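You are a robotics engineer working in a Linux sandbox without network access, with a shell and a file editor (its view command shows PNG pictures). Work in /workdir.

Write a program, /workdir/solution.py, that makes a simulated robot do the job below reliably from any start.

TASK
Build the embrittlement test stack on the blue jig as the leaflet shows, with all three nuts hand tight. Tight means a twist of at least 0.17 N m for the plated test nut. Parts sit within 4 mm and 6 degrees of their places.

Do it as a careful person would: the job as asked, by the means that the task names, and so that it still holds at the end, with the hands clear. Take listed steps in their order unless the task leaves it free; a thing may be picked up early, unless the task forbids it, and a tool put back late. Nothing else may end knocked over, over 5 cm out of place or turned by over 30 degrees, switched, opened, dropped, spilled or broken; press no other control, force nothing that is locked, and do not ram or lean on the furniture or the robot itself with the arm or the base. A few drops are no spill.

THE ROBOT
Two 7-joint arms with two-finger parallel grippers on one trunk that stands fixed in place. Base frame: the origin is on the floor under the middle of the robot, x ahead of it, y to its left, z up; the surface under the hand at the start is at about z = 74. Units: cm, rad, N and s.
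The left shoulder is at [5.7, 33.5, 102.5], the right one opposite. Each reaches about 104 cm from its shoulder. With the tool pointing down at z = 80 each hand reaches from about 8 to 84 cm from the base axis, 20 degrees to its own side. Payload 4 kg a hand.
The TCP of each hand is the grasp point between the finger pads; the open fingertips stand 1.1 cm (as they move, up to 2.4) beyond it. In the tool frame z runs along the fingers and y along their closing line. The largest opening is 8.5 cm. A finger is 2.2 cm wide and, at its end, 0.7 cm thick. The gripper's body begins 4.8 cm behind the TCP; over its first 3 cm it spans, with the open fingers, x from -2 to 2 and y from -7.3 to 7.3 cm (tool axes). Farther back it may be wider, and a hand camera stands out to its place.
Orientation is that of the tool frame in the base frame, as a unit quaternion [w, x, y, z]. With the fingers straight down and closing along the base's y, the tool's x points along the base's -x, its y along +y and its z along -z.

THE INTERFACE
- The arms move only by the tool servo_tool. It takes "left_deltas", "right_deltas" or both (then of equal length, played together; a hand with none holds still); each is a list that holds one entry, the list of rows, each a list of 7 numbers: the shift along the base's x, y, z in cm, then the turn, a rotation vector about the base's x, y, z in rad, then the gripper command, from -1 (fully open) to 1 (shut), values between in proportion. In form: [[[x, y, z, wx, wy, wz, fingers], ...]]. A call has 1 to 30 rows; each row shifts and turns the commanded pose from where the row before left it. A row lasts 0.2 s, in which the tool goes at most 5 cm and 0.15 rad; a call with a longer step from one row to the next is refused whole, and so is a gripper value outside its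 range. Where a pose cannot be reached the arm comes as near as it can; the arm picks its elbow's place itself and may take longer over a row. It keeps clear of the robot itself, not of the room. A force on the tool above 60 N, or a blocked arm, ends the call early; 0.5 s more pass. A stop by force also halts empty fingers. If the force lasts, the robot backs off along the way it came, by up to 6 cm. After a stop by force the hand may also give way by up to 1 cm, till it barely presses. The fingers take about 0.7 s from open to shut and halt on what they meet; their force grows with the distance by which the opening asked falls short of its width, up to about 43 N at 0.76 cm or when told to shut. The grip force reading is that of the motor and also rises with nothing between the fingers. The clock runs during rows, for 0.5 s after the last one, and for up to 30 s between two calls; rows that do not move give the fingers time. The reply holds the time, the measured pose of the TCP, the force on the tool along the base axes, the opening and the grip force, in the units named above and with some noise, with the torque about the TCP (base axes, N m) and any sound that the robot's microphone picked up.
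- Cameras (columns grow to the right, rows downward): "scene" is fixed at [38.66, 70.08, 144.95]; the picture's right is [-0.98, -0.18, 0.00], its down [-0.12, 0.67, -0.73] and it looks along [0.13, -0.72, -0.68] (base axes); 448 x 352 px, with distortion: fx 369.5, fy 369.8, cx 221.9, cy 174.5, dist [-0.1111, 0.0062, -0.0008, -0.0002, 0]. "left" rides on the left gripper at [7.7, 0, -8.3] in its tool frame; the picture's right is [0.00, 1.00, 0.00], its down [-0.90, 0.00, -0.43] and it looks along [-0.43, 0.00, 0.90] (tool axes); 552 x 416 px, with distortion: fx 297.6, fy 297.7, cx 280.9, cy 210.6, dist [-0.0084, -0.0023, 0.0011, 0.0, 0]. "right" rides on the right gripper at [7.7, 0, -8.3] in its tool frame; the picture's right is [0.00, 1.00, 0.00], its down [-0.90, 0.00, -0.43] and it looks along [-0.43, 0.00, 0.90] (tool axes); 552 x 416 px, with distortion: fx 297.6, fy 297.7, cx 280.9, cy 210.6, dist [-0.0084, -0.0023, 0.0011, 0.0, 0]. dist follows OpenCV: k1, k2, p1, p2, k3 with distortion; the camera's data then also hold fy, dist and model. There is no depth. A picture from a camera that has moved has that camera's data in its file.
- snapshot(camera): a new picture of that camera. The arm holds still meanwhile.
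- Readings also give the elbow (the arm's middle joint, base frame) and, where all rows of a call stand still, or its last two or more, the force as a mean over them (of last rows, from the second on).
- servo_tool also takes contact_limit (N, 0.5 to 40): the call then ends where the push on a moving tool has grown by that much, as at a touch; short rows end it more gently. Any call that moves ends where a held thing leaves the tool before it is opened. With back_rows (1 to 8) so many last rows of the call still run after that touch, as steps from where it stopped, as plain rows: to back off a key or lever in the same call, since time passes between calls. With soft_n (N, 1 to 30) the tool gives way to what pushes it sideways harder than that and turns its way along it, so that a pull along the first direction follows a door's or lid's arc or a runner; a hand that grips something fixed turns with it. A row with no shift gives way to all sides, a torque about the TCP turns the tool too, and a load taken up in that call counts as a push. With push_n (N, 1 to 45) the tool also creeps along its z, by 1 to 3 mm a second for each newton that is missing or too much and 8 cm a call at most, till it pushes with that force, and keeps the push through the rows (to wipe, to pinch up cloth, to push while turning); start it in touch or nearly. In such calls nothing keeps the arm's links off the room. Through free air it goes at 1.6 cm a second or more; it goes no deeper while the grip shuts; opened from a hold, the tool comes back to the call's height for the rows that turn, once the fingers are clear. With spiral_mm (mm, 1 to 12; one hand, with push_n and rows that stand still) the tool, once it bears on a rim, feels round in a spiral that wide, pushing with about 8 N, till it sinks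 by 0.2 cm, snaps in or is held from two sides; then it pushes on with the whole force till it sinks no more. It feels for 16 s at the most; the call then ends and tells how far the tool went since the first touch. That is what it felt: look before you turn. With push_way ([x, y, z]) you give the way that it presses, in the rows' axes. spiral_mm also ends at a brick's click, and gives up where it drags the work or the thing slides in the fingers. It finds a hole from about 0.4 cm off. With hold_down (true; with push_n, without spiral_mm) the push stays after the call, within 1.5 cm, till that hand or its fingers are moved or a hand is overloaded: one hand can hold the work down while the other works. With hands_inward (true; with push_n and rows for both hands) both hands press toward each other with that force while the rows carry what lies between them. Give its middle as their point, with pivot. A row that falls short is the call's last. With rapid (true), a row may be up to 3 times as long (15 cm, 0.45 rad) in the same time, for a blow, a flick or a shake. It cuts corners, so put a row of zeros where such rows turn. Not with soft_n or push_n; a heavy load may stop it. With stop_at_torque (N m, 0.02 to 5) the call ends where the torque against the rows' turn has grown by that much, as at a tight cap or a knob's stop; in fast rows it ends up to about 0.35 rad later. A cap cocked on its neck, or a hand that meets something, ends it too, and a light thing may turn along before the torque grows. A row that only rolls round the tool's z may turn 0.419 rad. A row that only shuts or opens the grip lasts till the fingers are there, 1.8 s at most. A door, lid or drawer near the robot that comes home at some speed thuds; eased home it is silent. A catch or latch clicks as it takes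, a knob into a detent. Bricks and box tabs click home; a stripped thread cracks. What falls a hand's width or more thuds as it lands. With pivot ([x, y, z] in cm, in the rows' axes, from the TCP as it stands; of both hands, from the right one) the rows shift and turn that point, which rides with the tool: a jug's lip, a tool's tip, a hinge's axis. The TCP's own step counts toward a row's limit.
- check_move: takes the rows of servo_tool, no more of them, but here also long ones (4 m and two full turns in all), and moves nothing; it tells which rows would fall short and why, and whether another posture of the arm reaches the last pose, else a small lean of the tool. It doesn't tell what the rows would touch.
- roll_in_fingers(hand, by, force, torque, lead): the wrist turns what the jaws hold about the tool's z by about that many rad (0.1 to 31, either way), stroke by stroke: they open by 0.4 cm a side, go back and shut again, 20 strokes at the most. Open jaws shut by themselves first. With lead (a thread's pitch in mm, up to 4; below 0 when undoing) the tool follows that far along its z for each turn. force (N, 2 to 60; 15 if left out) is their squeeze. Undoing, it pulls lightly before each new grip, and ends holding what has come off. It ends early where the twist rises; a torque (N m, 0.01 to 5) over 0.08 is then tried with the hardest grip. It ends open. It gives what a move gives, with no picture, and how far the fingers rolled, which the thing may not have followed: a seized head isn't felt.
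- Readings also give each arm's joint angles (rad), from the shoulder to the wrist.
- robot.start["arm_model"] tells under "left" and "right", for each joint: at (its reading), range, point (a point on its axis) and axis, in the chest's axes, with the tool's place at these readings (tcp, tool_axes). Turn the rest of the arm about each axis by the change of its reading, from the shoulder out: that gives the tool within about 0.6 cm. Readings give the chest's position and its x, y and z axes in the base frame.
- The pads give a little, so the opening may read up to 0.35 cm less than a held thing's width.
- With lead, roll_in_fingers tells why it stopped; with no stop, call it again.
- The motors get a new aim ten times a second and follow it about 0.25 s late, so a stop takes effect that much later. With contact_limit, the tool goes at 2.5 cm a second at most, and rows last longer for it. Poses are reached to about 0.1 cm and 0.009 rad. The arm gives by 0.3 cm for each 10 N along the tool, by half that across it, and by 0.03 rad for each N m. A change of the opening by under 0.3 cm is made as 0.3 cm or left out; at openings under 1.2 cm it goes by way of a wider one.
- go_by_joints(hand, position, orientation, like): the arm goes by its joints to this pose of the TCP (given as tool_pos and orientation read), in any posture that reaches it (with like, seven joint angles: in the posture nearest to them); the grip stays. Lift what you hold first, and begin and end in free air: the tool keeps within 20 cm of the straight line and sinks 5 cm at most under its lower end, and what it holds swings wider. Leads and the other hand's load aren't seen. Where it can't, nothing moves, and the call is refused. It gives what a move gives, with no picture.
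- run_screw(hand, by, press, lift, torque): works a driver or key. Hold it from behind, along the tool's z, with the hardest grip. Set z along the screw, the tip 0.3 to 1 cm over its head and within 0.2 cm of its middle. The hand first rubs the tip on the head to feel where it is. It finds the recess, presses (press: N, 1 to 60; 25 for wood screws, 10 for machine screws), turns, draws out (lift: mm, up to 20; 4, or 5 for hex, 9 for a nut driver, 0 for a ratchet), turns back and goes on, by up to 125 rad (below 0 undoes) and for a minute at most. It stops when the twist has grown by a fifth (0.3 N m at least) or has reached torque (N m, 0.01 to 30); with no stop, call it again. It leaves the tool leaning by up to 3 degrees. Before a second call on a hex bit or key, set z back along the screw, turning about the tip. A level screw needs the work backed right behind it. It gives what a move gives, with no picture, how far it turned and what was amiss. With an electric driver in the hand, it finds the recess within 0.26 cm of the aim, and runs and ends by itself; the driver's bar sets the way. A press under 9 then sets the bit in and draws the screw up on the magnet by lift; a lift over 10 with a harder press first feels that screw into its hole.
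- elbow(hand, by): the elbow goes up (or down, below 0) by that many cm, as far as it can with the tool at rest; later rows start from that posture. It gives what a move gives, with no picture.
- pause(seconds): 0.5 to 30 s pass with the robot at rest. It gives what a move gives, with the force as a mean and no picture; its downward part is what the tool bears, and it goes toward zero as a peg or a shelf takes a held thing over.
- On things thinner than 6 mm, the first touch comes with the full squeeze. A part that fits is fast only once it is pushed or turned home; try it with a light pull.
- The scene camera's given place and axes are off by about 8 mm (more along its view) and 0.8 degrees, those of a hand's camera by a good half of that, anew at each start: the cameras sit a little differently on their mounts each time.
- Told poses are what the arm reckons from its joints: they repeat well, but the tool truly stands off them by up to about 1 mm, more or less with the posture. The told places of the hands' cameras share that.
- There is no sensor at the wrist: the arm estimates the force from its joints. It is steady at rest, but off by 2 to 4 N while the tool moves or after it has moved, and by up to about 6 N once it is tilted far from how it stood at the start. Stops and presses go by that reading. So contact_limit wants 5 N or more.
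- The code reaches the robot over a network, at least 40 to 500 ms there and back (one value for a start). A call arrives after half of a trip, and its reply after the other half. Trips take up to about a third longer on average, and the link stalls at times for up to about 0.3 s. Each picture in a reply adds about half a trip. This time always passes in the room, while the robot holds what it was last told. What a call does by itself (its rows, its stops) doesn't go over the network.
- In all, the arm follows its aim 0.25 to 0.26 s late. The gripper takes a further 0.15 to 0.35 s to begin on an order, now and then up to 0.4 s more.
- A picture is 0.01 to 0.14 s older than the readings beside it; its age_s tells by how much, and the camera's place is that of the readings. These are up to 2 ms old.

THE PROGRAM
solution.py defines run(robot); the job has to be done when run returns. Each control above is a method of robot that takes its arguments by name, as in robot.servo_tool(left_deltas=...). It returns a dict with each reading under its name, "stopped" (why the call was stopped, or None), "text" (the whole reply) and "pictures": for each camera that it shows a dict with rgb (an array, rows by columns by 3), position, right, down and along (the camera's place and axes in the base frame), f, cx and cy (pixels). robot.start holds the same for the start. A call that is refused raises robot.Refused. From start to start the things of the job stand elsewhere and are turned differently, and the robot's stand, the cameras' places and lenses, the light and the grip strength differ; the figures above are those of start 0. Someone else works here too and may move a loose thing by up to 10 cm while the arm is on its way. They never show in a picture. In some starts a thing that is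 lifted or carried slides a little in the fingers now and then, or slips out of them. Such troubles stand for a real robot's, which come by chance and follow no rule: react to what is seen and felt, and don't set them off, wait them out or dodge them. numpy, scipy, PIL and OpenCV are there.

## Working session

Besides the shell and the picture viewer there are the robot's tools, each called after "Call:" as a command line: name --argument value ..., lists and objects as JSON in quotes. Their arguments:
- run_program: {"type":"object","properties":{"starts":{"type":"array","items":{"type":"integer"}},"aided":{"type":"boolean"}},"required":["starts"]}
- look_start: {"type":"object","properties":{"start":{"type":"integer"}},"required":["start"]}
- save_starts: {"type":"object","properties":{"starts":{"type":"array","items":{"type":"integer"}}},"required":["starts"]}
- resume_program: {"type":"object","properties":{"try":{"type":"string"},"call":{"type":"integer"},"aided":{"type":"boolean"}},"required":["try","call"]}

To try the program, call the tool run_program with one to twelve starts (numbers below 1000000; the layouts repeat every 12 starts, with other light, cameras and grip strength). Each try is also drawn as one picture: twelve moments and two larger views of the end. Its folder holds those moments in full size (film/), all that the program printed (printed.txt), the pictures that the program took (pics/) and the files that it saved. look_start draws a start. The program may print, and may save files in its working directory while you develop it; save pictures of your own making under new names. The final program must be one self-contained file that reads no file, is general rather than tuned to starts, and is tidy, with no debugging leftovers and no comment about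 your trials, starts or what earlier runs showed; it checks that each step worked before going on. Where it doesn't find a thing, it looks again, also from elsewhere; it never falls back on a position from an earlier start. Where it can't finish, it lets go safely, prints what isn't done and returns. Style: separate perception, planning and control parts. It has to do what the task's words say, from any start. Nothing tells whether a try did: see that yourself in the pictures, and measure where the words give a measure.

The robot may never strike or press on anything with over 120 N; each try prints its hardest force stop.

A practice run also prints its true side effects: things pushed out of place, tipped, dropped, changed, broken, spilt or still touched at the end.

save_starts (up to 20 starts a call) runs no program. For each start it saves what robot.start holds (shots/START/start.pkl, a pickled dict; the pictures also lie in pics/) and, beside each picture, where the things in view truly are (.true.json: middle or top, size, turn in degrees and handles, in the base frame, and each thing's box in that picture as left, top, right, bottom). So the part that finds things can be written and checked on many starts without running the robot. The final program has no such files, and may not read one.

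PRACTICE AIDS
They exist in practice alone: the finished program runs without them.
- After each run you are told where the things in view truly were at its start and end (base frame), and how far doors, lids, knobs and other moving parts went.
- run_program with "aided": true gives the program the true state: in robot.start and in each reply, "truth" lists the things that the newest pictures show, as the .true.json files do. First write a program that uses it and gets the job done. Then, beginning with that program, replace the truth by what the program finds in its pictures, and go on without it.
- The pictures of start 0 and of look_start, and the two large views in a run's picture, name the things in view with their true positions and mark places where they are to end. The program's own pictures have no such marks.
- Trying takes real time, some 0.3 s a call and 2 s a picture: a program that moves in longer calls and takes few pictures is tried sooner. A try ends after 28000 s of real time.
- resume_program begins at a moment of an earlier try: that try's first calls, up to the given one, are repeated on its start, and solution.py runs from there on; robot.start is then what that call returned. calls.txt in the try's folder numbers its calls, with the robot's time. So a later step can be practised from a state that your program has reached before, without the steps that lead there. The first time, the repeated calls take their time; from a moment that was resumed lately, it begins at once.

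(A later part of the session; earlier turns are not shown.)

```bash
cd /workdir; cat src/a_head.py src/b_shapes.py
```

```text
"""Builds the embrittlement test stack on the blue jig.

Leaflet order: three bolts head down in the pockets, a plate, three sleeves, a plate,
three washers, three nuts turned hand tight. Lengths are in cm, angles in rad.

Parts of this file: geometry, shapes, perception, planning, control, the job.
"""
import heapq
import itertools
from collections import namedtuple
from functools import cached_property, lru_cache

import cv2
import numpy as np
from scipy import ndimage
from scipy.spatial import cKDTree
from scipy.spatial.transform import Rotation

# ======================================================================================
# Geometry
# ======================================================================================

EX, EY, UP = np.eye(3)
DEG = np.pi / 180


def unit(v):
    v = np.asarray(v, float)
    return v / np.maximum(np.linalg.norm(v, axis=-1, keepdims=True), 1e-12)


def norm(v):
    return float(np.linalg.norm(v))


def rot(v):
    """Rotation matrix of a rotation vector."""
    return cv2.Rodrigues(np.asarray(v, float))[0]


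def rotvec(R):
    return Rotation.from_matrix(R).as_rotvec()


def cross(a, b):
    return np.array([a[1] * b[2] - a[2] * b[1], a[2] * b[0] - a[0] * b[2], a[0] * b[1] - a[1] * b[0]])


def angle_between(a, b):
    return float(np.arctan2(norm(cross(a, b)), np.dot(a, b)))


def swing(a, b):
    """The smallest rotation that takes direction a to direction b."""
    return rot(unit(cross(a, b)) * angle_between(a, b))


def wrap(angle, period=2 * np.pi):
    return (angle + period / 2) % period - period / 2


def heading(angle):
    return np.array([np.cos(angle), np.sin(angle), 0.0])


def bearing(v):
    return float(np.arctan2(v[1], v[0]))


class Pose:
    """Place p and axes R of a frame."""

    def __init__(self, p=(0, 0, 0), R=None):
        self.p = np.array(p, float)
        self.R = np.eye(3) if R is None else np.array(R, float)

    def __call__(self, points):
        return np.asarray(points, float) @ self.R.T + self.p

    def __matmul__(self, other):
        return Pose(self(other.p), self.R @ other.R)

    def local(self, points):
        return (np.asarray(points, float) - self.p) @ self.R

    def inverse(self):
        return Pose(-self.p @ self.R, self.R.T)

    def shifted(self, by):
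        return Pose(self.p + by, self.R)

    def turned(self, R):
        return Pose(self.p, R @ self.R)

    def raised(self, by):
        return self.shifted(UP * by)

    def angle_to(self, other):
        return norm(rotvec(other.R @ self.R.T))

    @property
    def axis(self):
        return self.R[:, 2]

    @property
    def yaw(self):
        """Turn about the vertical that is left when the z axis is swung upright."""
        return bearing((swing(self.axis, UP) @ self.R)[:, 0])


# ======================================================================================
# Shapes
# ======================================================================================

def regular_polygon(sides, across_flats):
    a = (np.arange(sides) + 0.5) * 2 * np.pi / sides
    return np.c_[np.cos(a), np.sin(a)] * across_flats / 2 / np.cos(np.pi / sides)


def rectangle(length, width):
    return np.array([[1, -1], [1, 1], [-1, 1], [-1, -1]]) * [length / 2, width / 2]


def at_height(outline, z):
    return np.c_[outline, np.full(len(outline), z)]


class Solid:
    """A convex prism along z."""

    def __init__(self, outline, low, high):
        sides = np.roll(outline, -1, 0) - outline
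        self.side_normals = unit(np.c_[sides[:, 1], -sides[:, 0], np.zeros(len(sides))])
        self.normals = np.vstack([self.side_normals, UP, -UP])
        self.offsets = np.r_[np.sum(self.side_normals[:, :2] * outline, 1), high, -low]
        self.corners = np.vstack([at_height(outline, low), at_height(outline, high)])
        self.outline, self.low, self.high = outline, low, high

    def skin(self, spacing):
        """Points all over its sides and ends."""
        def steps(a, b):
            return np.linspace(a, b, int(norm(b - a) / spacing) + 2)
        rim = np.vstack([steps(a, b)[:-1] for a, b in zip(self.outline, np.roll(self.outline, -1, 0))])
        middle = self.outline.mean(0)
        ends = [at_height(middle + share * (rim[::2] - middle), z) for share in (0.2, 0.6) for z in (self.low, self.high)]
        return np.vstack([at_height(rim, z) for z in steps(self.low, self.high)] + ends)

    def hides(self, points, eye, grow):
        """Which of the points lie behind this solid as seen from the eye."""
        room = self.offsets + grow - points @ self.normals.T
        rate = (eye - points) @ self.normals.T
        t = room / np.where(np.abs(rate) < 1e-9, 1e-9, rate)
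        enters = np.where(rate < 0, t, 0).max(1)
        leaves = np.where(rate >= 0, t, 1).min(1)
        return np.maximum(enters, 0) < leaves

    def distance(self, points):
        """A lower bound of the points' distance from the solid; below 0 inside."""
        return (points @ self.normals.T - self.offsets).max(1)


class Shape:
    """Convex solids and the edges that show on them; the origin is the middle, z the axis."""

    def __init__(self, spacing):
        self.spacing = spacing
        self.solids, self.barrels = [], []
        self.edges = np.zeros((0, 13))      # place, tangent, two face normals, weight
        self.core = np.zeros((0, 3))        # points well inside the material

    def line(self, a, b, normal_a, normal_b, weight=1.0):
        count = max(2, round(norm(b - a) / self.spacing))
        t = (np.arange(count)[:, None] + 0.7) / (count + 0.4)
        rest = np.r_[unit(b - a), normal_a, normal_b, weight]
        self.edges = np.vstack([self.edges, np.c_[a + t * (b - a), np.tile(rest, (count, 1))]])

    def circle(self, radius, z, facing, rim=False, centre=(0, 0), weight=1.0):
        """A circle on a face that looks up (facing 1) or down; a rim also bounds a barrel."""
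        count = round(2 * np.pi * radius / self.spacing)
        out = np.array([heading(a) for a in np.arange(count) * 2 * np.pi / count])
        face = np.tile(UP * facing, (count, 1))
        rows = np.c_[out * radius + [*centre, z], np.cross(UP, out), face, out if rim else face,
                     np.full(count, weight)]
        self.edges = np.vstack([self.edges, rows])
        return self

    def outline(self, corners, z, weight=1.0):
        """A polygon on a face that looks up."""
        points = at_height(corners, z)
        for a, b in zip(points, np.roll(points, -1, 0)):
            self.line(a, b, UP, UP, weight)
        return self

    def block(self, corners, low, high, foot=1.0, sides=1.0, top=1.0):
        solid = Solid(corners, low, high)
        self.solids.append(solid)
        below, above, normals = at_height(corners, low), at_height(corners, high), solid.side_normals
        for i in range(len(corners)):
            self.line(above[i - 1], above[i], UP, normals[i - 1], top)
            self.line(below[i - 1], below[i], -UP, normals[i - 1], foot)
            self.line(below[i], above[i], normals[i - 1], normals[i], sides)
        return self

    def barrel(self, radius, low, high):
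        self.solids.append(Solid(regular_polygon(12, 1.94 * radius), low, high))
        self.barrels.append((radius, low, high))
        return self

    def filled(self, radius, *heights):
        hoop = regular_polygon(10, 1.9 * radius)
        self.core = np.vstack([self.core] + [at_height(hoop, z) for z in heights])
        return self

    @cached_property
    def corners(self):
        return np.vstack([solid.corners for solid in self.solids])

    @cached_property
    def skin(self):
        return np.vstack([solid.skin(0.7) for solid in self.solids])

    @cached_property
    def radius(self):
        return float(np.linalg.norm(self.corners, axis=1).max())

    def hides(self, points, eye, grow):
        return np.any([solid.hides(points, eye, grow) for solid in self.solids], 0)

    def distance(self, points):
        return np.min([solid.distance(points) for solid in self.solids], 0)

    def seen_from(self, eye):
        """Places, tangents and weights of the edges that show from the eye (own frame)."""
        e = self.edges[self.edges[:, 12] > 0]
        sight = unit(eye - e[:, :3])
        shows = np.maximum(np.sum(sight * e[:, 6:9], 1), np.sum(sight * e[:, 9:12], 1)) > 0.12
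        rows = [e[shows][:, [0, 1, 2, 3, 4, 5, 12]]]
        for radius, low, high in self.barrels:
            away = norm(eye[:2])
            if away > 1.3 * radius:
                count = max(1, round((high - low) * away / norm(eye) / self.spacing))
                z = low + (np.arange(count) + 0.5) / count * (high - low)
                for side in (-1, 1):
                    x, y, _ = radius * heading(bearing(eye) + side * np.arccos(radius / away))
                    rows.append(np.array([[x, y, h, 0, 0, 1, 1] for h in z]))
        rows = np.vstack(rows)
        rows = rows[~self.hides(rows[:, :3], eye, -0.04)]
        return rows[:, :3], rows[:, 3:6], rows[:, 6]


PITCH = 5.5                 # from one bolt to the next
SLOTS = (-1, 0, 1)
HEXAGON = regular_polygon(6, 2.4)


def jig_shape():
    shape = Shape(0.45).block(rectangle(20, 6.96), -1.3, 0.45, foot=0.5, sides=0)
    shape.block(rectangle(17, 4.37), 0.45, 1.3, foot=0, sides=0)
    for slot in SLOTS:
        shape.outline(regular_polygon(6, 2.66) + [slot * PITCH, 0], 1.23, 0.4)
    shape.core = np.array([[x, y, 1.2] for x in (-8, -2.75, 2.75, 8) for y in (-1.6, 0, 1.6)])
    return shape


def plate_shape():
    shape = Shape(0.35).block(rectangle(15.6, 4), -0.5, 0.5, foot=0.6, sides=0.5, top=0.6)
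    for slot in SLOTS:
        for facing in (-1, 1):
            shape.circle(0.92, 0.5 * facing, facing, centre=(slot * PITCH, 0))
    shape.core = np.array([[x, y, 0] for x in np.linspace(-7, 7, 9) for y in (-1.4, 1.4)])
    return shape


def bolt_shape():
    shape = Shape(0.2).block(HEXAGON, -3.75, -2.75, foot=0.5, sides=0.4).barrel(0.8, -2.75, 3.65)
    shape.circle(0.73, 3.73, 1, rim=True, weight=0.8).circle(0.78, -2.75, 1, weight=0.4)
    shape.circle(0.8, -0.05, 0, rim=True, weight=0.5)
    return shape.filled(0.95, -3.1).filled(0.4, -1.5, 0.8, 3)


def nut_shape():
    shape = Shape(0.18).block(HEXAGON, -0.75, 0.75, foot=0.8, sides=0.4, top=0.8)
    return shape.circle(0.78, 0.75, 1).circle(0.78, -0.75, -1).filled(1.0, -0.6, 0.6)


def tube_shape(outer, inner, height):
    shape = Shape(0.2).barrel(outer, -height / 2, height / 2)
    for facing in (-1, 1):
        shape.circle(outer, facing * (height / 2 - 0.03), facing, rim=height > 1)
        shape.circle(inner, facing * height / 2, facing).filled((inner + outer) / 2, facing * height * 0.45)
    return shape


def ring_shape():
    shape = Shape(0.25).circle(1.87, 0.3, 1).circle(1.42, 0.3, 1).filled(1.65, 0.3)
    shape.solids.append(Solid(regular_polygon(12, 3.7), -0.55, 0.3))
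    return shape


def rails_shape():
    rail = rectangle(0.9, 5.2)
    return Shape(0.4).block(rail + [PITCH / 2, 0], -1.3, -0.5).block(rail - [PITCH / 2, 0], -1.3, -0.5)


SHAPES = {
    "jig": jig_shape(), "plate": plate_shape(), "bolt": bolt_shape(), "nut": nut_shape(),
    "sleeve": tube_shape(1.47, 0.86, 2.5), "washer": tube_shape(1.66, 0.87, 0.4),
    "ring": ring_shape(), "rails": rails_shape(), "peg": Shape(0.4).barrel(0.9, -1.0, 0.2),
    "board": Shape(1.0).block(rectangle(66, 25), -0.5, 0.5, foot=0.3, sides=0),
}


def fingertip(gap):
    """How far the fingertips stand beyond the TCP at this opening."""
    lean = np.clip(0.656 - (8.5 - gap) / 11.43, -1, 1)
    return 5.715 * np.sqrt(1 - lean ** 2) - 3.28


ACROSS_TOOL = Pose(R=np.array([EY, UP, EX]).T)      # outlines in the tool's y and z, drawn out along its x


@lru_cache(maxsize=200)
def finger_solids(gap):
    """The finger and its linkage on the +y side, in ACROSS_TOOL axes."""
    y, z = gap / 2, fingertip(gap)
    finger = [(y, z), (y, z - 3.7), (y + 1.6, z - 3.7), (y + 1.2, z - 0.8), (y + 0.75, z)]
    wide = max(y + 3.1, 6.3)
    linkage = [(y, z - 3.7), (min(y, 0.8), -9.5), (wide, -9.5), (wide, -6.5), (y + 3.1, z - 4.7), (y + 1.6, z - 3.7)]
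    hull = cv2.convexHull(np.float32(linkage))[:, 0].astype(float)
    return [Solid(np.array(finger), -1.1, 1.1), Solid(hull, -1.9, 1.9)]


BODY_SOLIDS = [     # palm, wrist and camera, in ACROSS_TOOL axes
    Solid(rectangle(8.0, 4.0) + [0, -6.8], -2.0, 2.0),
    Solid(rectangle(9.0, 26.0) + [0, -20.8], -4.4, 4.4),
    Solid(rectangle(7.0, 5.5) + [0, -10.25], 2.0, 9.5),
]


def hand_corners(gap):
    """The corners of the hand at this opening, in the tool frame."""
    corners = ACROSS_TOOL(np.vstack([solid.corners for solid in finger_solids(gap) + BODY_SOLIDS]))
    return np.vstack([corners, corners * [1, -1, 1]])


def hand_distance(points, gap):
    """How far each point (tool frame) is from the hand at least; below 0 inside."""
    across = np.c_[np.abs(points[:, 1]), points[:, 2], points[:, 0]]
    return np.min([solid.distance(across) for solid in finger_solids(gap) + BODY_SOLIDS], 0)
```

```bash
cd /workdir; cat src/c_vision.py
```

```text
# ======================================================================================
# Perception: cameras and edge fitting
# ======================================================================================

TABLE_GUESS = 74.0
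JIG_BLUE = 0.6
MOUNT = Pose([7.7, 0, -8.27], np.array([[0, 1, 0], [-0.9026, 0, -0.4305], [-0.4305, 0, 0.9026]]).T)


def sample(image, uv):
    """Bilinear values of an image at pixel places of any shape."""
    flat = uv.reshape(-1, 2).astype(np.float32)
    rows = np.pad(flat, ((0, -len(flat) % 1024), (0, 0))).reshape(-1, 1024, 2)
    values = cv2.remap(image, rows, None, cv2.INTER_LINEAR, borderMode=cv2.BORDER_REPLICATE)
    return values.reshape(-1, *image.shape[2:])[:len(flat)].reshape(*uv.shape[:-1], *image.shape[2:])


def opened(mask, size):
    """The parts of a mask in which a square of that size fits."""
    return cv2.morphologyEx(np.uint8(mask), cv2.MORPH_OPEN, np.ones((size, size), np.uint8)) > 0


class Camera:
    """How a camera truly sits, relative to its told place, and how it renders colours."""

    def __init__(self):
        self.error = Pose()
        self.cast = 0.0         # how much bluer than usual its pictures are


class View:
    """One picture of a hand's camera, freed of distortion, with the place it was taken from.

    known lists the coloured things that are no cloth; without it, cloth is not looked for.
    """

    def __init__(self, picture, camera, tcp, gap, known=None):
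        self.picture, self.camera, self.gap, self.known = picture, camera, gap, known
        u, _, vt = np.linalg.svd(np.array([picture[k] for k in ("right", "down", "along")]).T)
        self.tool = Pose(tcp, u @ vt @ MOUNT.R.T)
        self.told = self.tool @ MOUNT
        self.focal = np.array([picture["f"], picture.get("fy", picture["f"])])
        self.centre = np.array([picture["cx"], picture["cy"]])
        lens = np.array([[self.focal[0], 0, self.centre[0]], [0, self.focal[1], self.centre[1]], [0, 0, 1]])
        self.rgb = cv2.undistort(np.ascontiguousarray(picture["rgb"], np.uint8), lens,
                                 np.array(picture.get("dist", np.zeros(5)), float))
        self.size = np.array(self.rgb.shape[1::-1])
        self.fields = {}

    @property
    def pose(self):
        return self.told @ self.camera.error

    def afresh(self, known):
        """The same view, to be read anew after its camera was calibrated."""
        return View(self.picture, self.camera, self.tool.p, self.gap, known)

    def project(self, points):
        local = self.pose.local(points)
        return local[..., :2] / np.maximum(local[..., 2:], 0.5) * self.focal + self.centre

    def ray(self, uv):
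        xy = (np.asarray(uv, float) - self.centre) / self.focal
        return unit(np.concatenate([xy, np.ones_like(xy[..., :1])], -1) @ self.pose.R.T)

    def on_level(self, uv, z):
        ray, eye = self.ray(uv), self.pose.p
        return eye + ray * (z - eye[2]) / np.minimum(ray[..., 2:], -0.05)

    def scale(self, point):
        """Pixels for each cm at that point."""
        return self.focal[0] / max(self.pose.local(point)[2], 1.0)

    def pixels(self, length, point):
        """A search range at that point, in steps of half a pixel."""
        return max(round(2 * length * self.scale(point)) / 2, 1.5)

    def inside(self, uv, margin=4):
        return np.all((uv > margin) & (uv < self.size - 1 - margin), -1)

    @cached_property
    def gradient(self):
        """Change of the three colours along the columns and along the rows."""
        image = self.rgb.astype(np.float32) / max(float(np.median(self.rgb)), 40.0)
        grey = image.mean(2, keepdims=True)
        image = cv2.GaussianBlur(grey + 2 * (image - grey), (0, 0), 0.7)
        return cv2.Scharr(image, -1, 1, 0) / 32, cv2.Scharr(image, -1, 0, 1) / 32

    @cached_property
    def grain(self):
        """The gradient that plain surfaces have."""
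        gx, gy = self.gradient
        return max(float(np.sqrt(np.percentile((gx ** 2 + gy ** 2).sum(2), 40))), 0.008)

    @cached_property
    def edge_field(self):
        """Direction of the edges as a doubled angle; its length nears 1 on clear edges."""
        gx, gy = self.gradient
        xx, yy, xy = (gx * gx).sum(2), (gy * gy).sum(2), (gx * gy).sum(2)
        strength = xx + yy
        floor = (2.5 * self.grain) ** 2 + 0.3 * cv2.dilate(strength, np.ones((5, 5), np.uint8))
        return np.dstack([xx - yy, 2 * xy]) * (1.3 / (strength + floor))[..., None]

    def soft_field(self, blur):
        """The edge field, widened by about so many pixels."""
        blur = round(max(blur, 0.5) * 2) / 2
        if blur not in self.fields:
            field = self.edge_field * ~(self.own_fingers | self.under_cloth)[..., None]
            field[[0, -1]] = field[:, [0, -1]] = 0
            self.fields[blur] = cv2.GaussianBlur(field, (0, 0), blur) * float(np.hypot(1, blur / 1.4))
        return self.fields[blur]

    @cached_property
    def tint(self):
        """Blueness and yellowness of each pixel."""
        red, green, blue = np.log(cv2.GaussianBlur(self.rgb, (0, 0), 0.8) + np.float32(4)).transpose(2, 0, 1)
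        return np.dstack([blue - red - self.camera.cast, 2 * green - red - blue])

    @cached_property
    def cloth(self):
        """Wide patches of strong blue or yellow."""
        patches = np.zeros(self.rgb.shape[:2], bool)
        if self.known is None:
            return patches
        wide = int(3.8 * self.focal[0] / max(self.pose.p[2] - TABLE_GUESS, 15))
        taken = np.any([patches] + [self.silhouette(thing, 0.4) for thing in self.known], 0)
        for mask in (self.tint[..., 0] > 0.3, self.tint[..., 1] > 0.28):
            mask = opened(~opened(~mask | taken, 3), 3)
            patches |= ndimage.binary_dilation(opened(mask, wide), iterations=2 * wide, mask=mask)
        return patches

    @cached_property
    def under_cloth(self):
        return ndimage.binary_erosion(self.cloth, iterations=2, border_value=1)

    def painted(self, corner_sets, grow):
        """A mask of the convex bodies with these corners, grown by so many pixels."""
        mask = np.zeros(self.rgb.shape[:2], np.uint8)
        for corners in corner_sets:
            if self.pose.local(corners)[:, 2].max() > 1:
                cv2.fillConvexPoly(mask, cv2.convexHull(np.int32(np.round(self.project(corners)))), 1)
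        return cv2.dilate(mask, np.ones((2 * grow + 1,) * 2, np.uint8)) > 0

    def silhouette(self, thing, grow=0.0):
        bodies = [thing.pose(solid.corners) for solid in thing.shape.solids]
        return self.painted(bodies, min(round(grow * self.scale(thing.p)), 12))

    @cached_property
    def own_fingers(self):
        """The pixels that the hand's own fingers cover."""
        frame = self.tool @ ACROSS_TOOL
        return self.painted([frame(solid.corners * [side, 1, 1])
                             for solid in finger_solids(self.gap) for side in (-1, 1)], 4)

    def covered(self, mask, uv):
        u, v = np.clip(np.round(uv).astype(int), 0, self.size - 1).T
        return mask[v, u]

    def shows(self, points, margin=4):
        uv = self.project(points)
        return self.inside(uv, margin) & ~self.covered(self.own_fingers, uv)


class Thing:
    """A shape at a pose."""

    def __init__(self, kind, pose, score=0.0):
        self.kind, self.pose, self.score, self.evidence = kind, pose, score, 0.0

    @property
    def shape(self):
        return SHAPES[self.kind]

    @property
    def p(self):
        return self.pose.p

    @property
    def skin(self):
        return self.pose(self.shape.skin)

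    def at(self, pose):
        return Thing(self.kind, pose, self.score)

    def overlaps(self, other):
        return bool(np.any(self.shape.distance(self.pose.local(other.pose(other.shape.core))) < -0.1))

    def hides(self, points, eye, grow=0.0):
        middle = points.mean(0)
        spread = np.linalg.norm(points - middle, axis=1).max()
        if norm(np.cross(self.p - eye, unit(middle - eye))) > self.shape.radius + spread + 0.5:
            return np.zeros(len(points), bool)
        return self.shape.hides(self.pose.local(points), self.pose.local(eye), grow)


class Trace:
    """The edges of a thing as one view should show them."""

    def __init__(self, view, thing, others=(), hidden_too=False):
        eye = view.pose.p
        points, tangents, weights = thing.shape.seen_from(thing.pose.local(eye))
        points, tangents = thing.pose(points), tangents @ thing.pose.R.T
        uv = view.project(points)
        step = view.project(points + 0.01 * tangents) - uv
        length = np.linalg.norm(step, axis=1) / (0.01 * view.scale(thing.p))
        keep = length > 0.2
        if not hidden_too:
            keep &= view.shows(points) & ~view.covered(view.under_cloth, uv)
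        for other in others:
            keep &= ~other.hides(points, eye, -0.03)
        self.view, self.points, self.uv = view, points[keep], uv[keep]
        self.weights = (weights * np.minimum(length, 1))[keep]
        self.normals = unit(step[keep])[:, ::-1] * [-1, 1]
        self.share = self.weights.sum() / max(np.sum(weights * np.minimum(length, 1)), 1e-9)

    def thin_out(self, count):
        every = len(self.uv) // count + 1
        self.points, self.uv, self.normals = self.points[::every], self.uv[::every], self.normals[::every]
        self.weights = self.weights[::every] * every

    def agreement(self, field, uv):
        """How well the edge field runs along each edge point, put at these pixels."""
        nx, ny = self.normals.T
        values = sample(field, uv)
        return values[..., 0] * (nx * nx - ny * ny) + values[..., 1] * 2 * nx * ny

    def match(self, reach):
        """Offsets along the normals to the nearest clear edges, and the trust in each."""
        steps = np.arange(-reach - 0.5, reach + 0.75, 0.5)
        along = self.normals[:, ::-1] * [1, -1]
        uv = self.uv[:, None] + steps[:, None] * self.normals[:, None]
        gx, gy = (sum(sample(g, uv + k * along[:, None]) for k in (-1, 0, 1)) / 3 for g in self.view.gradient)
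        nx, ny = self.normals[:, 0, None, None], self.normals[:, 1, None, None]
        energy = ((gx * nx + gy * ny) ** 2).sum(2) - 2 * ((gx * ny - gy * nx) ** 2).sum(2)
        profile = np.sqrt(np.maximum(energy, 0))
        before, here, after = profile[:, :-2], profile[:, 1:-1], profile[:, 2:]
        clear = here / (here + 4 * self.view.grain + 0.5 * profile.max(1, keepdims=True))
        merit = clear * np.exp(-0.5 * (steps[1:-1] / (0.7 * reach)) ** 2) * ((here > before) & (here >= after))
        rows, best = np.arange(len(merit)), merit.argmax(1)
        a, b, c = before[rows, best], here[rows, best], after[rows, best]
        offsets = steps[1:-1][best] + 0.25 * np.clip((a - c) / np.minimum(a - 2 * b + c, -1e-9), -1, 1)
        trust = b ** 2 / (b ** 2 + (3 * self.view.grain) ** 2) * (merit[rows, best] > 0)
        return offsets, trust * self.weights / (1 + (offsets / (0.35 * reach)) ** 2)

    def slopes(self):
        """Pixels that each edge point moves along its normal for each cm (camera axes)."""
        local = self.view.pose.local(self.points)
        n = self.normals * self.view.focal
        return np.c_[n, -np.sum(n * local[:, :2], 1) / local[:, 2]] / local[:, 2:], local

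    def motion(self, about):
        """The same for a shift of the thing and a turn about a point (base axes)."""
        slope = self.slopes()[0] @ self.view.pose.R.T
        return np.c_[slope, np.cross(self.points - about, slope)]


def calibrate(views, jig, height_known=False):
    """Fits the jig's pose and the camera's place on its mount to views from many sides."""
    camera = views[0].camera
    stiffness = np.r_[1e-2, 1e-2, 1e8 if height_known else 1, 1e7, 1e7, 1, [1 / 0.4 ** 2] * 3, [1 / 0.008 ** 2] * 3,
                      ([1 / 0.03 ** 2] * 3 + [1 / 0.0007 ** 2] * 3) * len(views)]
    for reach in (10, 10, 7, 7, 5, 5, 4, 4, 3, 2.5, 2, 1.5, 1.5):
        normal = np.diag(stiffness)
        pull = np.zeros(len(stiffness))
        pull[3:5] = stiffness[3:5] * np.cross(jig.pose.axis, UP)[:2]
        pull[6:12] = -stiffness[6:12] * np.r_[camera.error.p, rotvec(camera.error.R)]
        for i, view in enumerate(views):
            trace = Trace(view, jig)
            offsets, trust = trace.match(reach)
            slope, local = trace.slopes()
            rows = np.zeros((len(offsets), len(stiffness)))
            rows[:, :6] = trace.motion(jig.p)
            rows[:, 6:12] = rows[:, 12 + 6 * i:18 + 6 * i] = -np.c_[slope, np.cross(local, slope)]
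            normal += rows.T @ (rows * trust[:, None])
            pull += rows.T @ (offsets * trust)
        step = np.linalg.solve(normal, pull)
        jig = jig.at(jig.pose.turned(rot(step[3:6])).shifted(step[:3]))
        camera.error = camera.error @ Pose(step[6:9], rot(step[9:12]))
    blue = np.median([sample(view.tint, view.project(jig.pose(jig.shape.core)))[:, 0] for view in views])
    camera.cast = float(blue) - JIG_BLUE
    return jig


def firmness(shift, turn, axes=np.eye(3)):
    """A prior for fit: how far a thing is likely to be shifted along and turned about the axes."""
    frame = np.kron(np.eye(2), axes)
    return frame @ np.diag(1 / np.r_[shift, turn] ** 2) @ frame.T


def fit(thing, views, prior, others=(), anchor=None, reaches=(0.35, 0.3, 0.2, 0.15, 0.12, 0.1)):
    """Moves a thing onto its edges in the views; the prior holds it to the anchor pose."""
    anchor = anchor or thing.pose
    for reach in reaches:
        normal = prior.copy()
        pull = -prior @ np.r_[thing.p - anchor.p, rotvec(thing.pose.R @ anchor.R.T)]
        for view in views:
            trace = Trace(view, thing, others)
            if len(trace.uv):
                offsets, trust = trace.match(view.pixels(reach, thing.p))
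                rows = trace.motion(thing.p)
                normal += rows.T @ (rows * trust[:, None])
                pull += rows.T @ (offsets * trust)
        step = np.linalg.solve(normal, pull)
        thing = thing.at(thing.pose.turned(rot(step[3:])).shifted(step[:3]))
    return thing


def common_shift(things, view, hiding):
    """How far to the side the view shows a group of things from where they were believed to be."""
    shift, prior = np.zeros(3), np.diag([25.0, 25.0, 1e7])
    for reach in (0.35, 0.25, 0.15, 0.1):
        group = [thing.at(thing.pose.shifted(shift)) for thing in things]
        normal, pull = prior.copy(), -prior @ shift
        for thing in group:
            trace = Trace(view, thing, [t for t in group if t is not thing] + hiding)
            if len(trace.uv):
                offsets, trust = trace.match(view.pixels(reach, thing.p))
                rows = trace.motion(thing.p)[:, :3]
                normal += rows.T @ (rows * trust[:, None])
                pull += rows.T @ (offsets * trust)
        shift = shift + np.linalg.solve(normal, pull)
    return shift
```

```bash
cd /workdir; cat src/d_find.py src/e_world.py
```

```text
# ======================================================================================
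# Perception: finding things
# ======================================================================================

RESTS = {   # ways to lie: tilt of the axis, range of headings that differ, how many are tried (degrees)
    "bolt": [(0, 60, 4), (94, 360, 30)],
    "nut": [(0, 60, 4), (90, 180, 9), (33, 360, 10)],
    "sleeve": [(0, 360, 1), (90, 180, 9), (27, 360, 8)],
    "washer": [(0, 360, 1), (20, 360, 6)],
    "plate": [(0, 180, 36)],
    "ring": [(0, 360, 1)],
}
CLARITY = {     # share of a thing's edges that a picture usually shows; polished steel hides many
    "jig": 0.65, "plate": 0.68, "bolt": 0.55, "nut": 0.64, "sleeve": 0.8, "washer": 0.8, "ring": 0.75,
}
LEVEL = firmness([1, 1, 0.015], [1e-4, 1e-4, 0.3])
ANY_TILT = firmness([1, 1, 0.12], [0.15, 0.15, 0.3])


def likeness(view, thing):
    """How well the colours inside a thing suit its material, from 0 to 1."""
    core = thing.pose(thing.shape.core)
    uv = view.project(core)
    uv = uv[view.shows(core) & ~view.covered(view.under_cloth, uv)]
    if not len(uv):
        return 0.0
    blue, yellow = sample(view.tint, uv).T
    if thing.kind == "sleeve":
        inside = yellow - 0.28
    elif thing.kind == "jig":
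        inside = blue - 0.15
    elif thing.kind == "ring":
        inside = np.minimum(blue + 0.3, 0.02 - blue)
    else:
        inside = np.minimum(blue + 0.13, 0.32 - blue)
    return float(np.mean(0.5 + 0.5 * np.tanh(inside / 0.08)))


def judge(thing, views, others=()):
    """Sets a thing's score (near 1 where edges and colours match) and its evidence (how much matches)."""
    traces = [t for t in (Trace(view, thing, others) for view in views) if t.share > 0.15]
    thing.score = thing.evidence = 0.0
    if traces:
        length = sum(t.weights.sum() for t in traces)
        matched = sum(t.weights @ t.agreement(t.view.edge_field, t.uv) for t in traces)
        colour = np.mean([likeness(t.view, thing) for t in traces])
        thing.score = matched / length / CLARITY[thing.kind] * min(1.0, 0.3 + colour)
        thing.evidence = (thing.score - 0.45) * length * thing.shape.spacing / len(traces)
    return thing


def best_shift(thing, views, shifts, step, others=()):
    """The thing, moved by that one of the shifts which lays most of its edges on edges in the views."""
    merit = np.zeros(len(shifts))
    for view in views:
        trace = Trace(view, thing, others, hidden_too=True)
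        trace.thin_out(45)
        if len(trace.uv):
            uv = view.project(trace.points + shifts[:, None])
            agreement = trace.agreement(view.soft_field(0.4 * step * view.scale(thing.p)), uv)
            merit += (agreement - 0.2) @ trace.weights
    best = int(merit.argmax())
    return Thing(thing.kind, thing.pose.shifted(shifts[best]), merit[best])


def grid(step, *halves):
    axes = [np.arange(-int(half / step), int(half / step) + 1) * step for half in halves]
    return np.stack(np.meshgrid(*axes, indexing="ij"), -1).reshape(-1, len(halves))


def best_of(things, count):
    return sorted(things, key=lambda thing: -thing.score)[:count]


def resting_guesses(kind, rest, foothold, views, step=0.3):
    """For each heading, the best place at which a thing that lies so covers the foothold."""
    tilt, span, count = rest
    tilted = rot(EY * tilt * DEG)
    corners = SHAPES[kind].corners @ tilted.T
    shifts = at_height(grid(step, *(np.abs(corners[:, :2]).max(0) + 0.5)), 0)
    middle = foothold - UP * corners[:, 2].min()
    turns = [rot(UP * span * DEG * i / count) for i in range(count)]
    return [best_shift(Thing(kind, Pose(middle, turn @ tilted)), views, shifts @ turn.T, step) for turn in turns]


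def settle(guess, views, others=()):
    """Fits a resting thing; one that stands level is left so unless a tilt suits it clearly better."""
    priors = [ANY_TILT] if guess.pose.axis[2] < 0.9999 else [LEVEL, ANY_TILT]
    fits = [judge(fit(guess, views, prior, others), views, others) for prior in priors]
    return fits[-1] if fits[-1].score > fits[0].score + 0.12 else fits[0]


def identify(kind, footholds, views, others=()):
    """The thing of this kind that best explains what the views show at one of the footholds."""
    level, tilted = [], []
    for foothold in footholds:
        level += best_of(resting_guesses(kind, RESTS[kind][0], foothold, views), 1)
        for rest in RESTS[kind][1:]:
            tilted += resting_guesses(kind, rest, foothold, views)
    fits = [settle(guess, views, others) for guess in best_of(level, 2) + best_of(tilted, 3) if guess.score > 0]
    return max(fits, key=lambda t: t.evidence + 0.7 * (t.pose.axis[2] > 0.9999), default=Thing(kind, Pose()))


def blobs(view, level):
    """Pixels and strengths of the small patches that have crisp edges running in several directions."""
    blur = 0.75 * view.focal[0] / max(view.pose.p[2] - level, 15)
    gx, gy = view.gradient
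    strength = (gx * gx + gy * gy).sum(2)
    crisp = strength / (strength + (2.5 * view.grain) ** 2 + 0.035 ** 2)
    crisp[view.own_fingers | ndimage.binary_dilation(view.cloth, iterations=3)] = 0
    field = view.edge_field * crisp[..., None]
    mixed = cv2.GaussianBlur(np.linalg.norm(field, axis=2), (0, 0), blur)
    mixed -= np.linalg.norm(cv2.GaussianBlur(field, (0, 0), blur), axis=2)
    peaks = (mixed == ndimage.maximum_filter(mixed, int(2.5 * blur))) & (mixed > 0.17)
    return zip(np.argwhere(peaks)[:, ::-1].astype(float), mixed[peaks])


def find_jig(view):
    """The blue jig, with its y axis pointing away from the robot; None if the view doesn't show it whole."""
    found = []
    for least in (0.15, 0.35):
        labels, count = ndimage.label(opened(view.tint[..., 0] > least, 7) & ~view.own_fingers)
        for label in range(1, count + 1):
            points = view.on_level(np.argwhere(labels == label)[::5, ::-1], TABLE_GUESS + 3)
            if len(points) > 100 and 3 < norm(points.std(0)) < 9:
                foothold = points.mean(0) - 2 * UP
                for guess in best_of(resting_guesses("jig", (0, 180, 45), foothold, [view], 0.5), 2):
                    prior = firmness([2, 2, 0.5], [1e-3, 1e-3, 0.3])
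                    found.append(judge(fit(guess, [view], prior, reaches=(0.8, 0.6, 0.4, 0.3, 0.2, 0.2)), [view]))
    for jig in best_of(found, 1):
        if jig.score > 0.65 and Trace(view, jig).share > 0.75:
            return jig.at(Pose(jig.p, rot(UP * (wrap(jig.pose.yaw + np.pi / 2, np.pi) - np.pi / 2))))
    return None


def in_hand(view, load):
    """The held thing as the view shows it, in the tool frame: it may have slid between the fingers."""
    tool = view.tool
    expected = load.at(tool @ load.pose)
    spin = 0.1 if load.kind == "bolt" else 0.01
    pitch = 0.02 if load.kind in ("bolt", "plate") else 0.003
    kept = judge(fit(expected, [view], firmness([0.15, 0.06, 0.015], [0.003, pitch, spin], tool.R)), [view])
    shifts = grid(0.15, 1.5, 0, 1.5) @ tool.R.T
    pivot = Pose(tool([0, 0, 1.5]))
    guesses = [best_shift(expected.at(pivot.turned(rot(tool.R[:, 1] * angle * DEG)) @ pivot.inverse() @ expected.pose),
                          [view], shifts, 0.15) for angle in range(-42, 43, 6)]
    loose = firmness([0.4, 0.06, 0.4], [0.005, 0.15, spin], tool.R)
    slid, = best_of([judge(fit(guess, [view], loose), [view]) for guess in [expected] + best_of(guesses, 3)], 1)
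    best = slid if slid.score > kept.score + 0.1 else kept
    return best.at(tool.inverse() @ best.pose)


class ClothHull:
    """The room that cloth may take up: the cells that look like cloth from every side."""

    def __init__(self, board):
        self.cells = board.pose(grid(0.8, 60, 31, 7.3) + [0, -7, 7.1])
        self.sightings = np.zeros(len(self.cells), int)
        self.points = np.zeros((0, 3))

    def carve(self, views):
        for view in views:
            seen = view.shows(self.cells)
            keep = ~seen | view.covered(~opened(~view.cloth, 7), view.project(self.cells))
            self.cells, self.sightings = self.cells[keep], (self.sightings + seen)[keep]
        cells = self.cells[self.sightings > 0]
        foot = self.cells[(self.sightings > 1) & (self.cells[:, 2] < self.cells[:, 2].min() + 1)]
        self.points = cells[cKDTree(foot[:, :2]).query(cells[:, :2])[0] < 1.7] if len(foot) else foot


class World:
    """What is known of the table top."""

    STAND = 0.8         # height of the rails and pegs on which plates and washers are kept
    STANDS = {"plate": "rails", "washer": "peg"}

    def __init__(self, jig):
        self.jig, self.stack, self.things, self.stands = jig, [], [], []
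        self.board = Thing("board", jig.pose @ Pose([0, 7, -1.8]))
        self.table = self.board.p[2] - 0.5
        self.hull = ClothHull(self.board)
        along, height = (grid(1.0, 22, 12) + [0, 12]).T
        self.leaflet = self.board.pose(np.c_[along, 13.9 + 0.6 * height, height - 0.5])

    def loose(self, kind):
        return best_of([t for t in self.things if t.kind == kind], None)

    def around(self, point, reach, but=None):
        return [t for t in [self.jig, *self.stack, *self.things]
                if t is not but and norm((t.p - point)[:2]) < reach + t.shape.radius]

    def coloured(self):
        return [t for t in [self.jig, *self.stack, *self.things] if t.kind in ("jig", "sleeve")]

    def ground(self, points, margin=0.0):
        """Height of the table or the board under the points."""
        local = np.abs(self.board.pose.local(points))
        return self.table + 1.0 * np.all(local[..., :2] < [33 + margin, 12.5 + margin], -1)

    def in_work_area(self, point):
        along, back, _ = self.board.pose.local(point)
        return abs(along) < 58 and -38 < back < (14.2 if abs(along) < 20 else 24)

    def footholds(self, kind, eye, point):
        """Places near a line of sight on which a thing could rest."""
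        def at(level):
            return eye + (point - eye) * (level + 0.9 - eye[2]) / (point[2] - eye[2]) - 0.9 * UP

        places = [at(self.table)] if self.ground(point, -2.5) == self.table else []
        for carrier in [self.board] + self.around(point, 6):
            if carrier.kind in ("board", "jig", "plate") and carrier.pose.axis[2] > 0.99:
                for solid in carrier.shape.solids:
                    place = at(carrier.p[2] + solid.high)
                    if solid.distance(carrier.pose.local(place[None]))[0] < (2 if carrier is self.board else 0.5):
                        places.append(place)
        if kind in self.STANDS and self.ground(point) > self.table:
            places.append(at(self.table + 1 + self.STAND))
        return places

    def discover(self, views, centre=None, reach=np.inf, hints=(), wanted=None):
        """Identifies every patch in the views that no known thing explains.

        A wanted kind is also looked for on top of the jig and the plates.
        """
        seeds = [(1.0, view, hint) for hint in hints for view in views[:1]]
        seeds += [(strength, view, view.on_level(uv, self.table + 1.7))
                  for view in views for uv, strength in blobs(view, self.table)]
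        tried = []
        for _, view, seed in sorted(seeds, key=lambda s: -s[0]):
            if (not self.in_work_area(seed) or any(norm(seed - old) < 1.0 for old in tried)
                    or centre is not None and norm((seed - centre)[:2]) > reach):
                continue
            eye, others = view.pose.p, self.around(seed, 12)
            covering = {t.kind for t in others if t.hides((seed + (seed - eye) * 0.1)[None], eye, 0.45)[0]}
            if covering - {"jig", "plate"} or covering and not wanted:
                continue
            tried.append(seed)
            showing = [v for v in views if v is not view and v.shows(seed[None], 12)[0]]
            showing = [view] + sorted(showing, key=lambda v: norm(v.pose.p - seed))[:2]
            found = [identify(kind, self.footholds(kind, eye, seed), showing, others)
                     for kind in ([wanted] if covering else RESTS)]
            self.admit(max(found, key=lambda t: t.evidence))

    def admit(self, thing):
        """Adds a well supported thing, unless a better supported one is in its place."""
        if thing.score < 0.6 or thing.evidence < 1.5 or not self.in_work_area(thing.p):
            return
        rivals = [t for t in self.around(thing.p, thing.shape.radius) if t.overlaps(thing) or thing.overlaps(t)]
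        if all(t in self.things and thing.evidence > t.evidence for t in rivals):
            self.things = [t for t in self.things if t not in rivals] + [thing]

    def review(self, views, centre, reach, wanted=None):
        """Brings what is known around a place up to date: things may have been moved, or been mistaken."""
        self.hull.carve(views)
        hints = []
        for thing in [t for t in self.things if norm((t.p - centre)[:2]) < reach]:
            others, central = self.around(thing.p, 10, thing), norm(thing.p - centre) < 1
            if central or all(Trace(view, thing, others).share > 0.5 for view in views):
                self.things.remove(thing)
                refitted = thing if central else settle(thing, views, others)
                if central or refitted.score < 0.8:
                    hints.append(thing.p)
                else:
                    self.things.append(refitted)
        self.discover(views, centre, reach, hints, wanted)

    def take(self, thing):
        """Notes that a thing is in the hand; the rails or the peg that bore it stay behind."""
        self.things.remove(thing)
        if thing.kind in self.STANDS and abs(thing.skin[:, 2].min() - self.table - 1 - self.STAND) < 0.25:
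            self.stands.append(Thing(self.STANDS[thing.kind], thing.pose))
```

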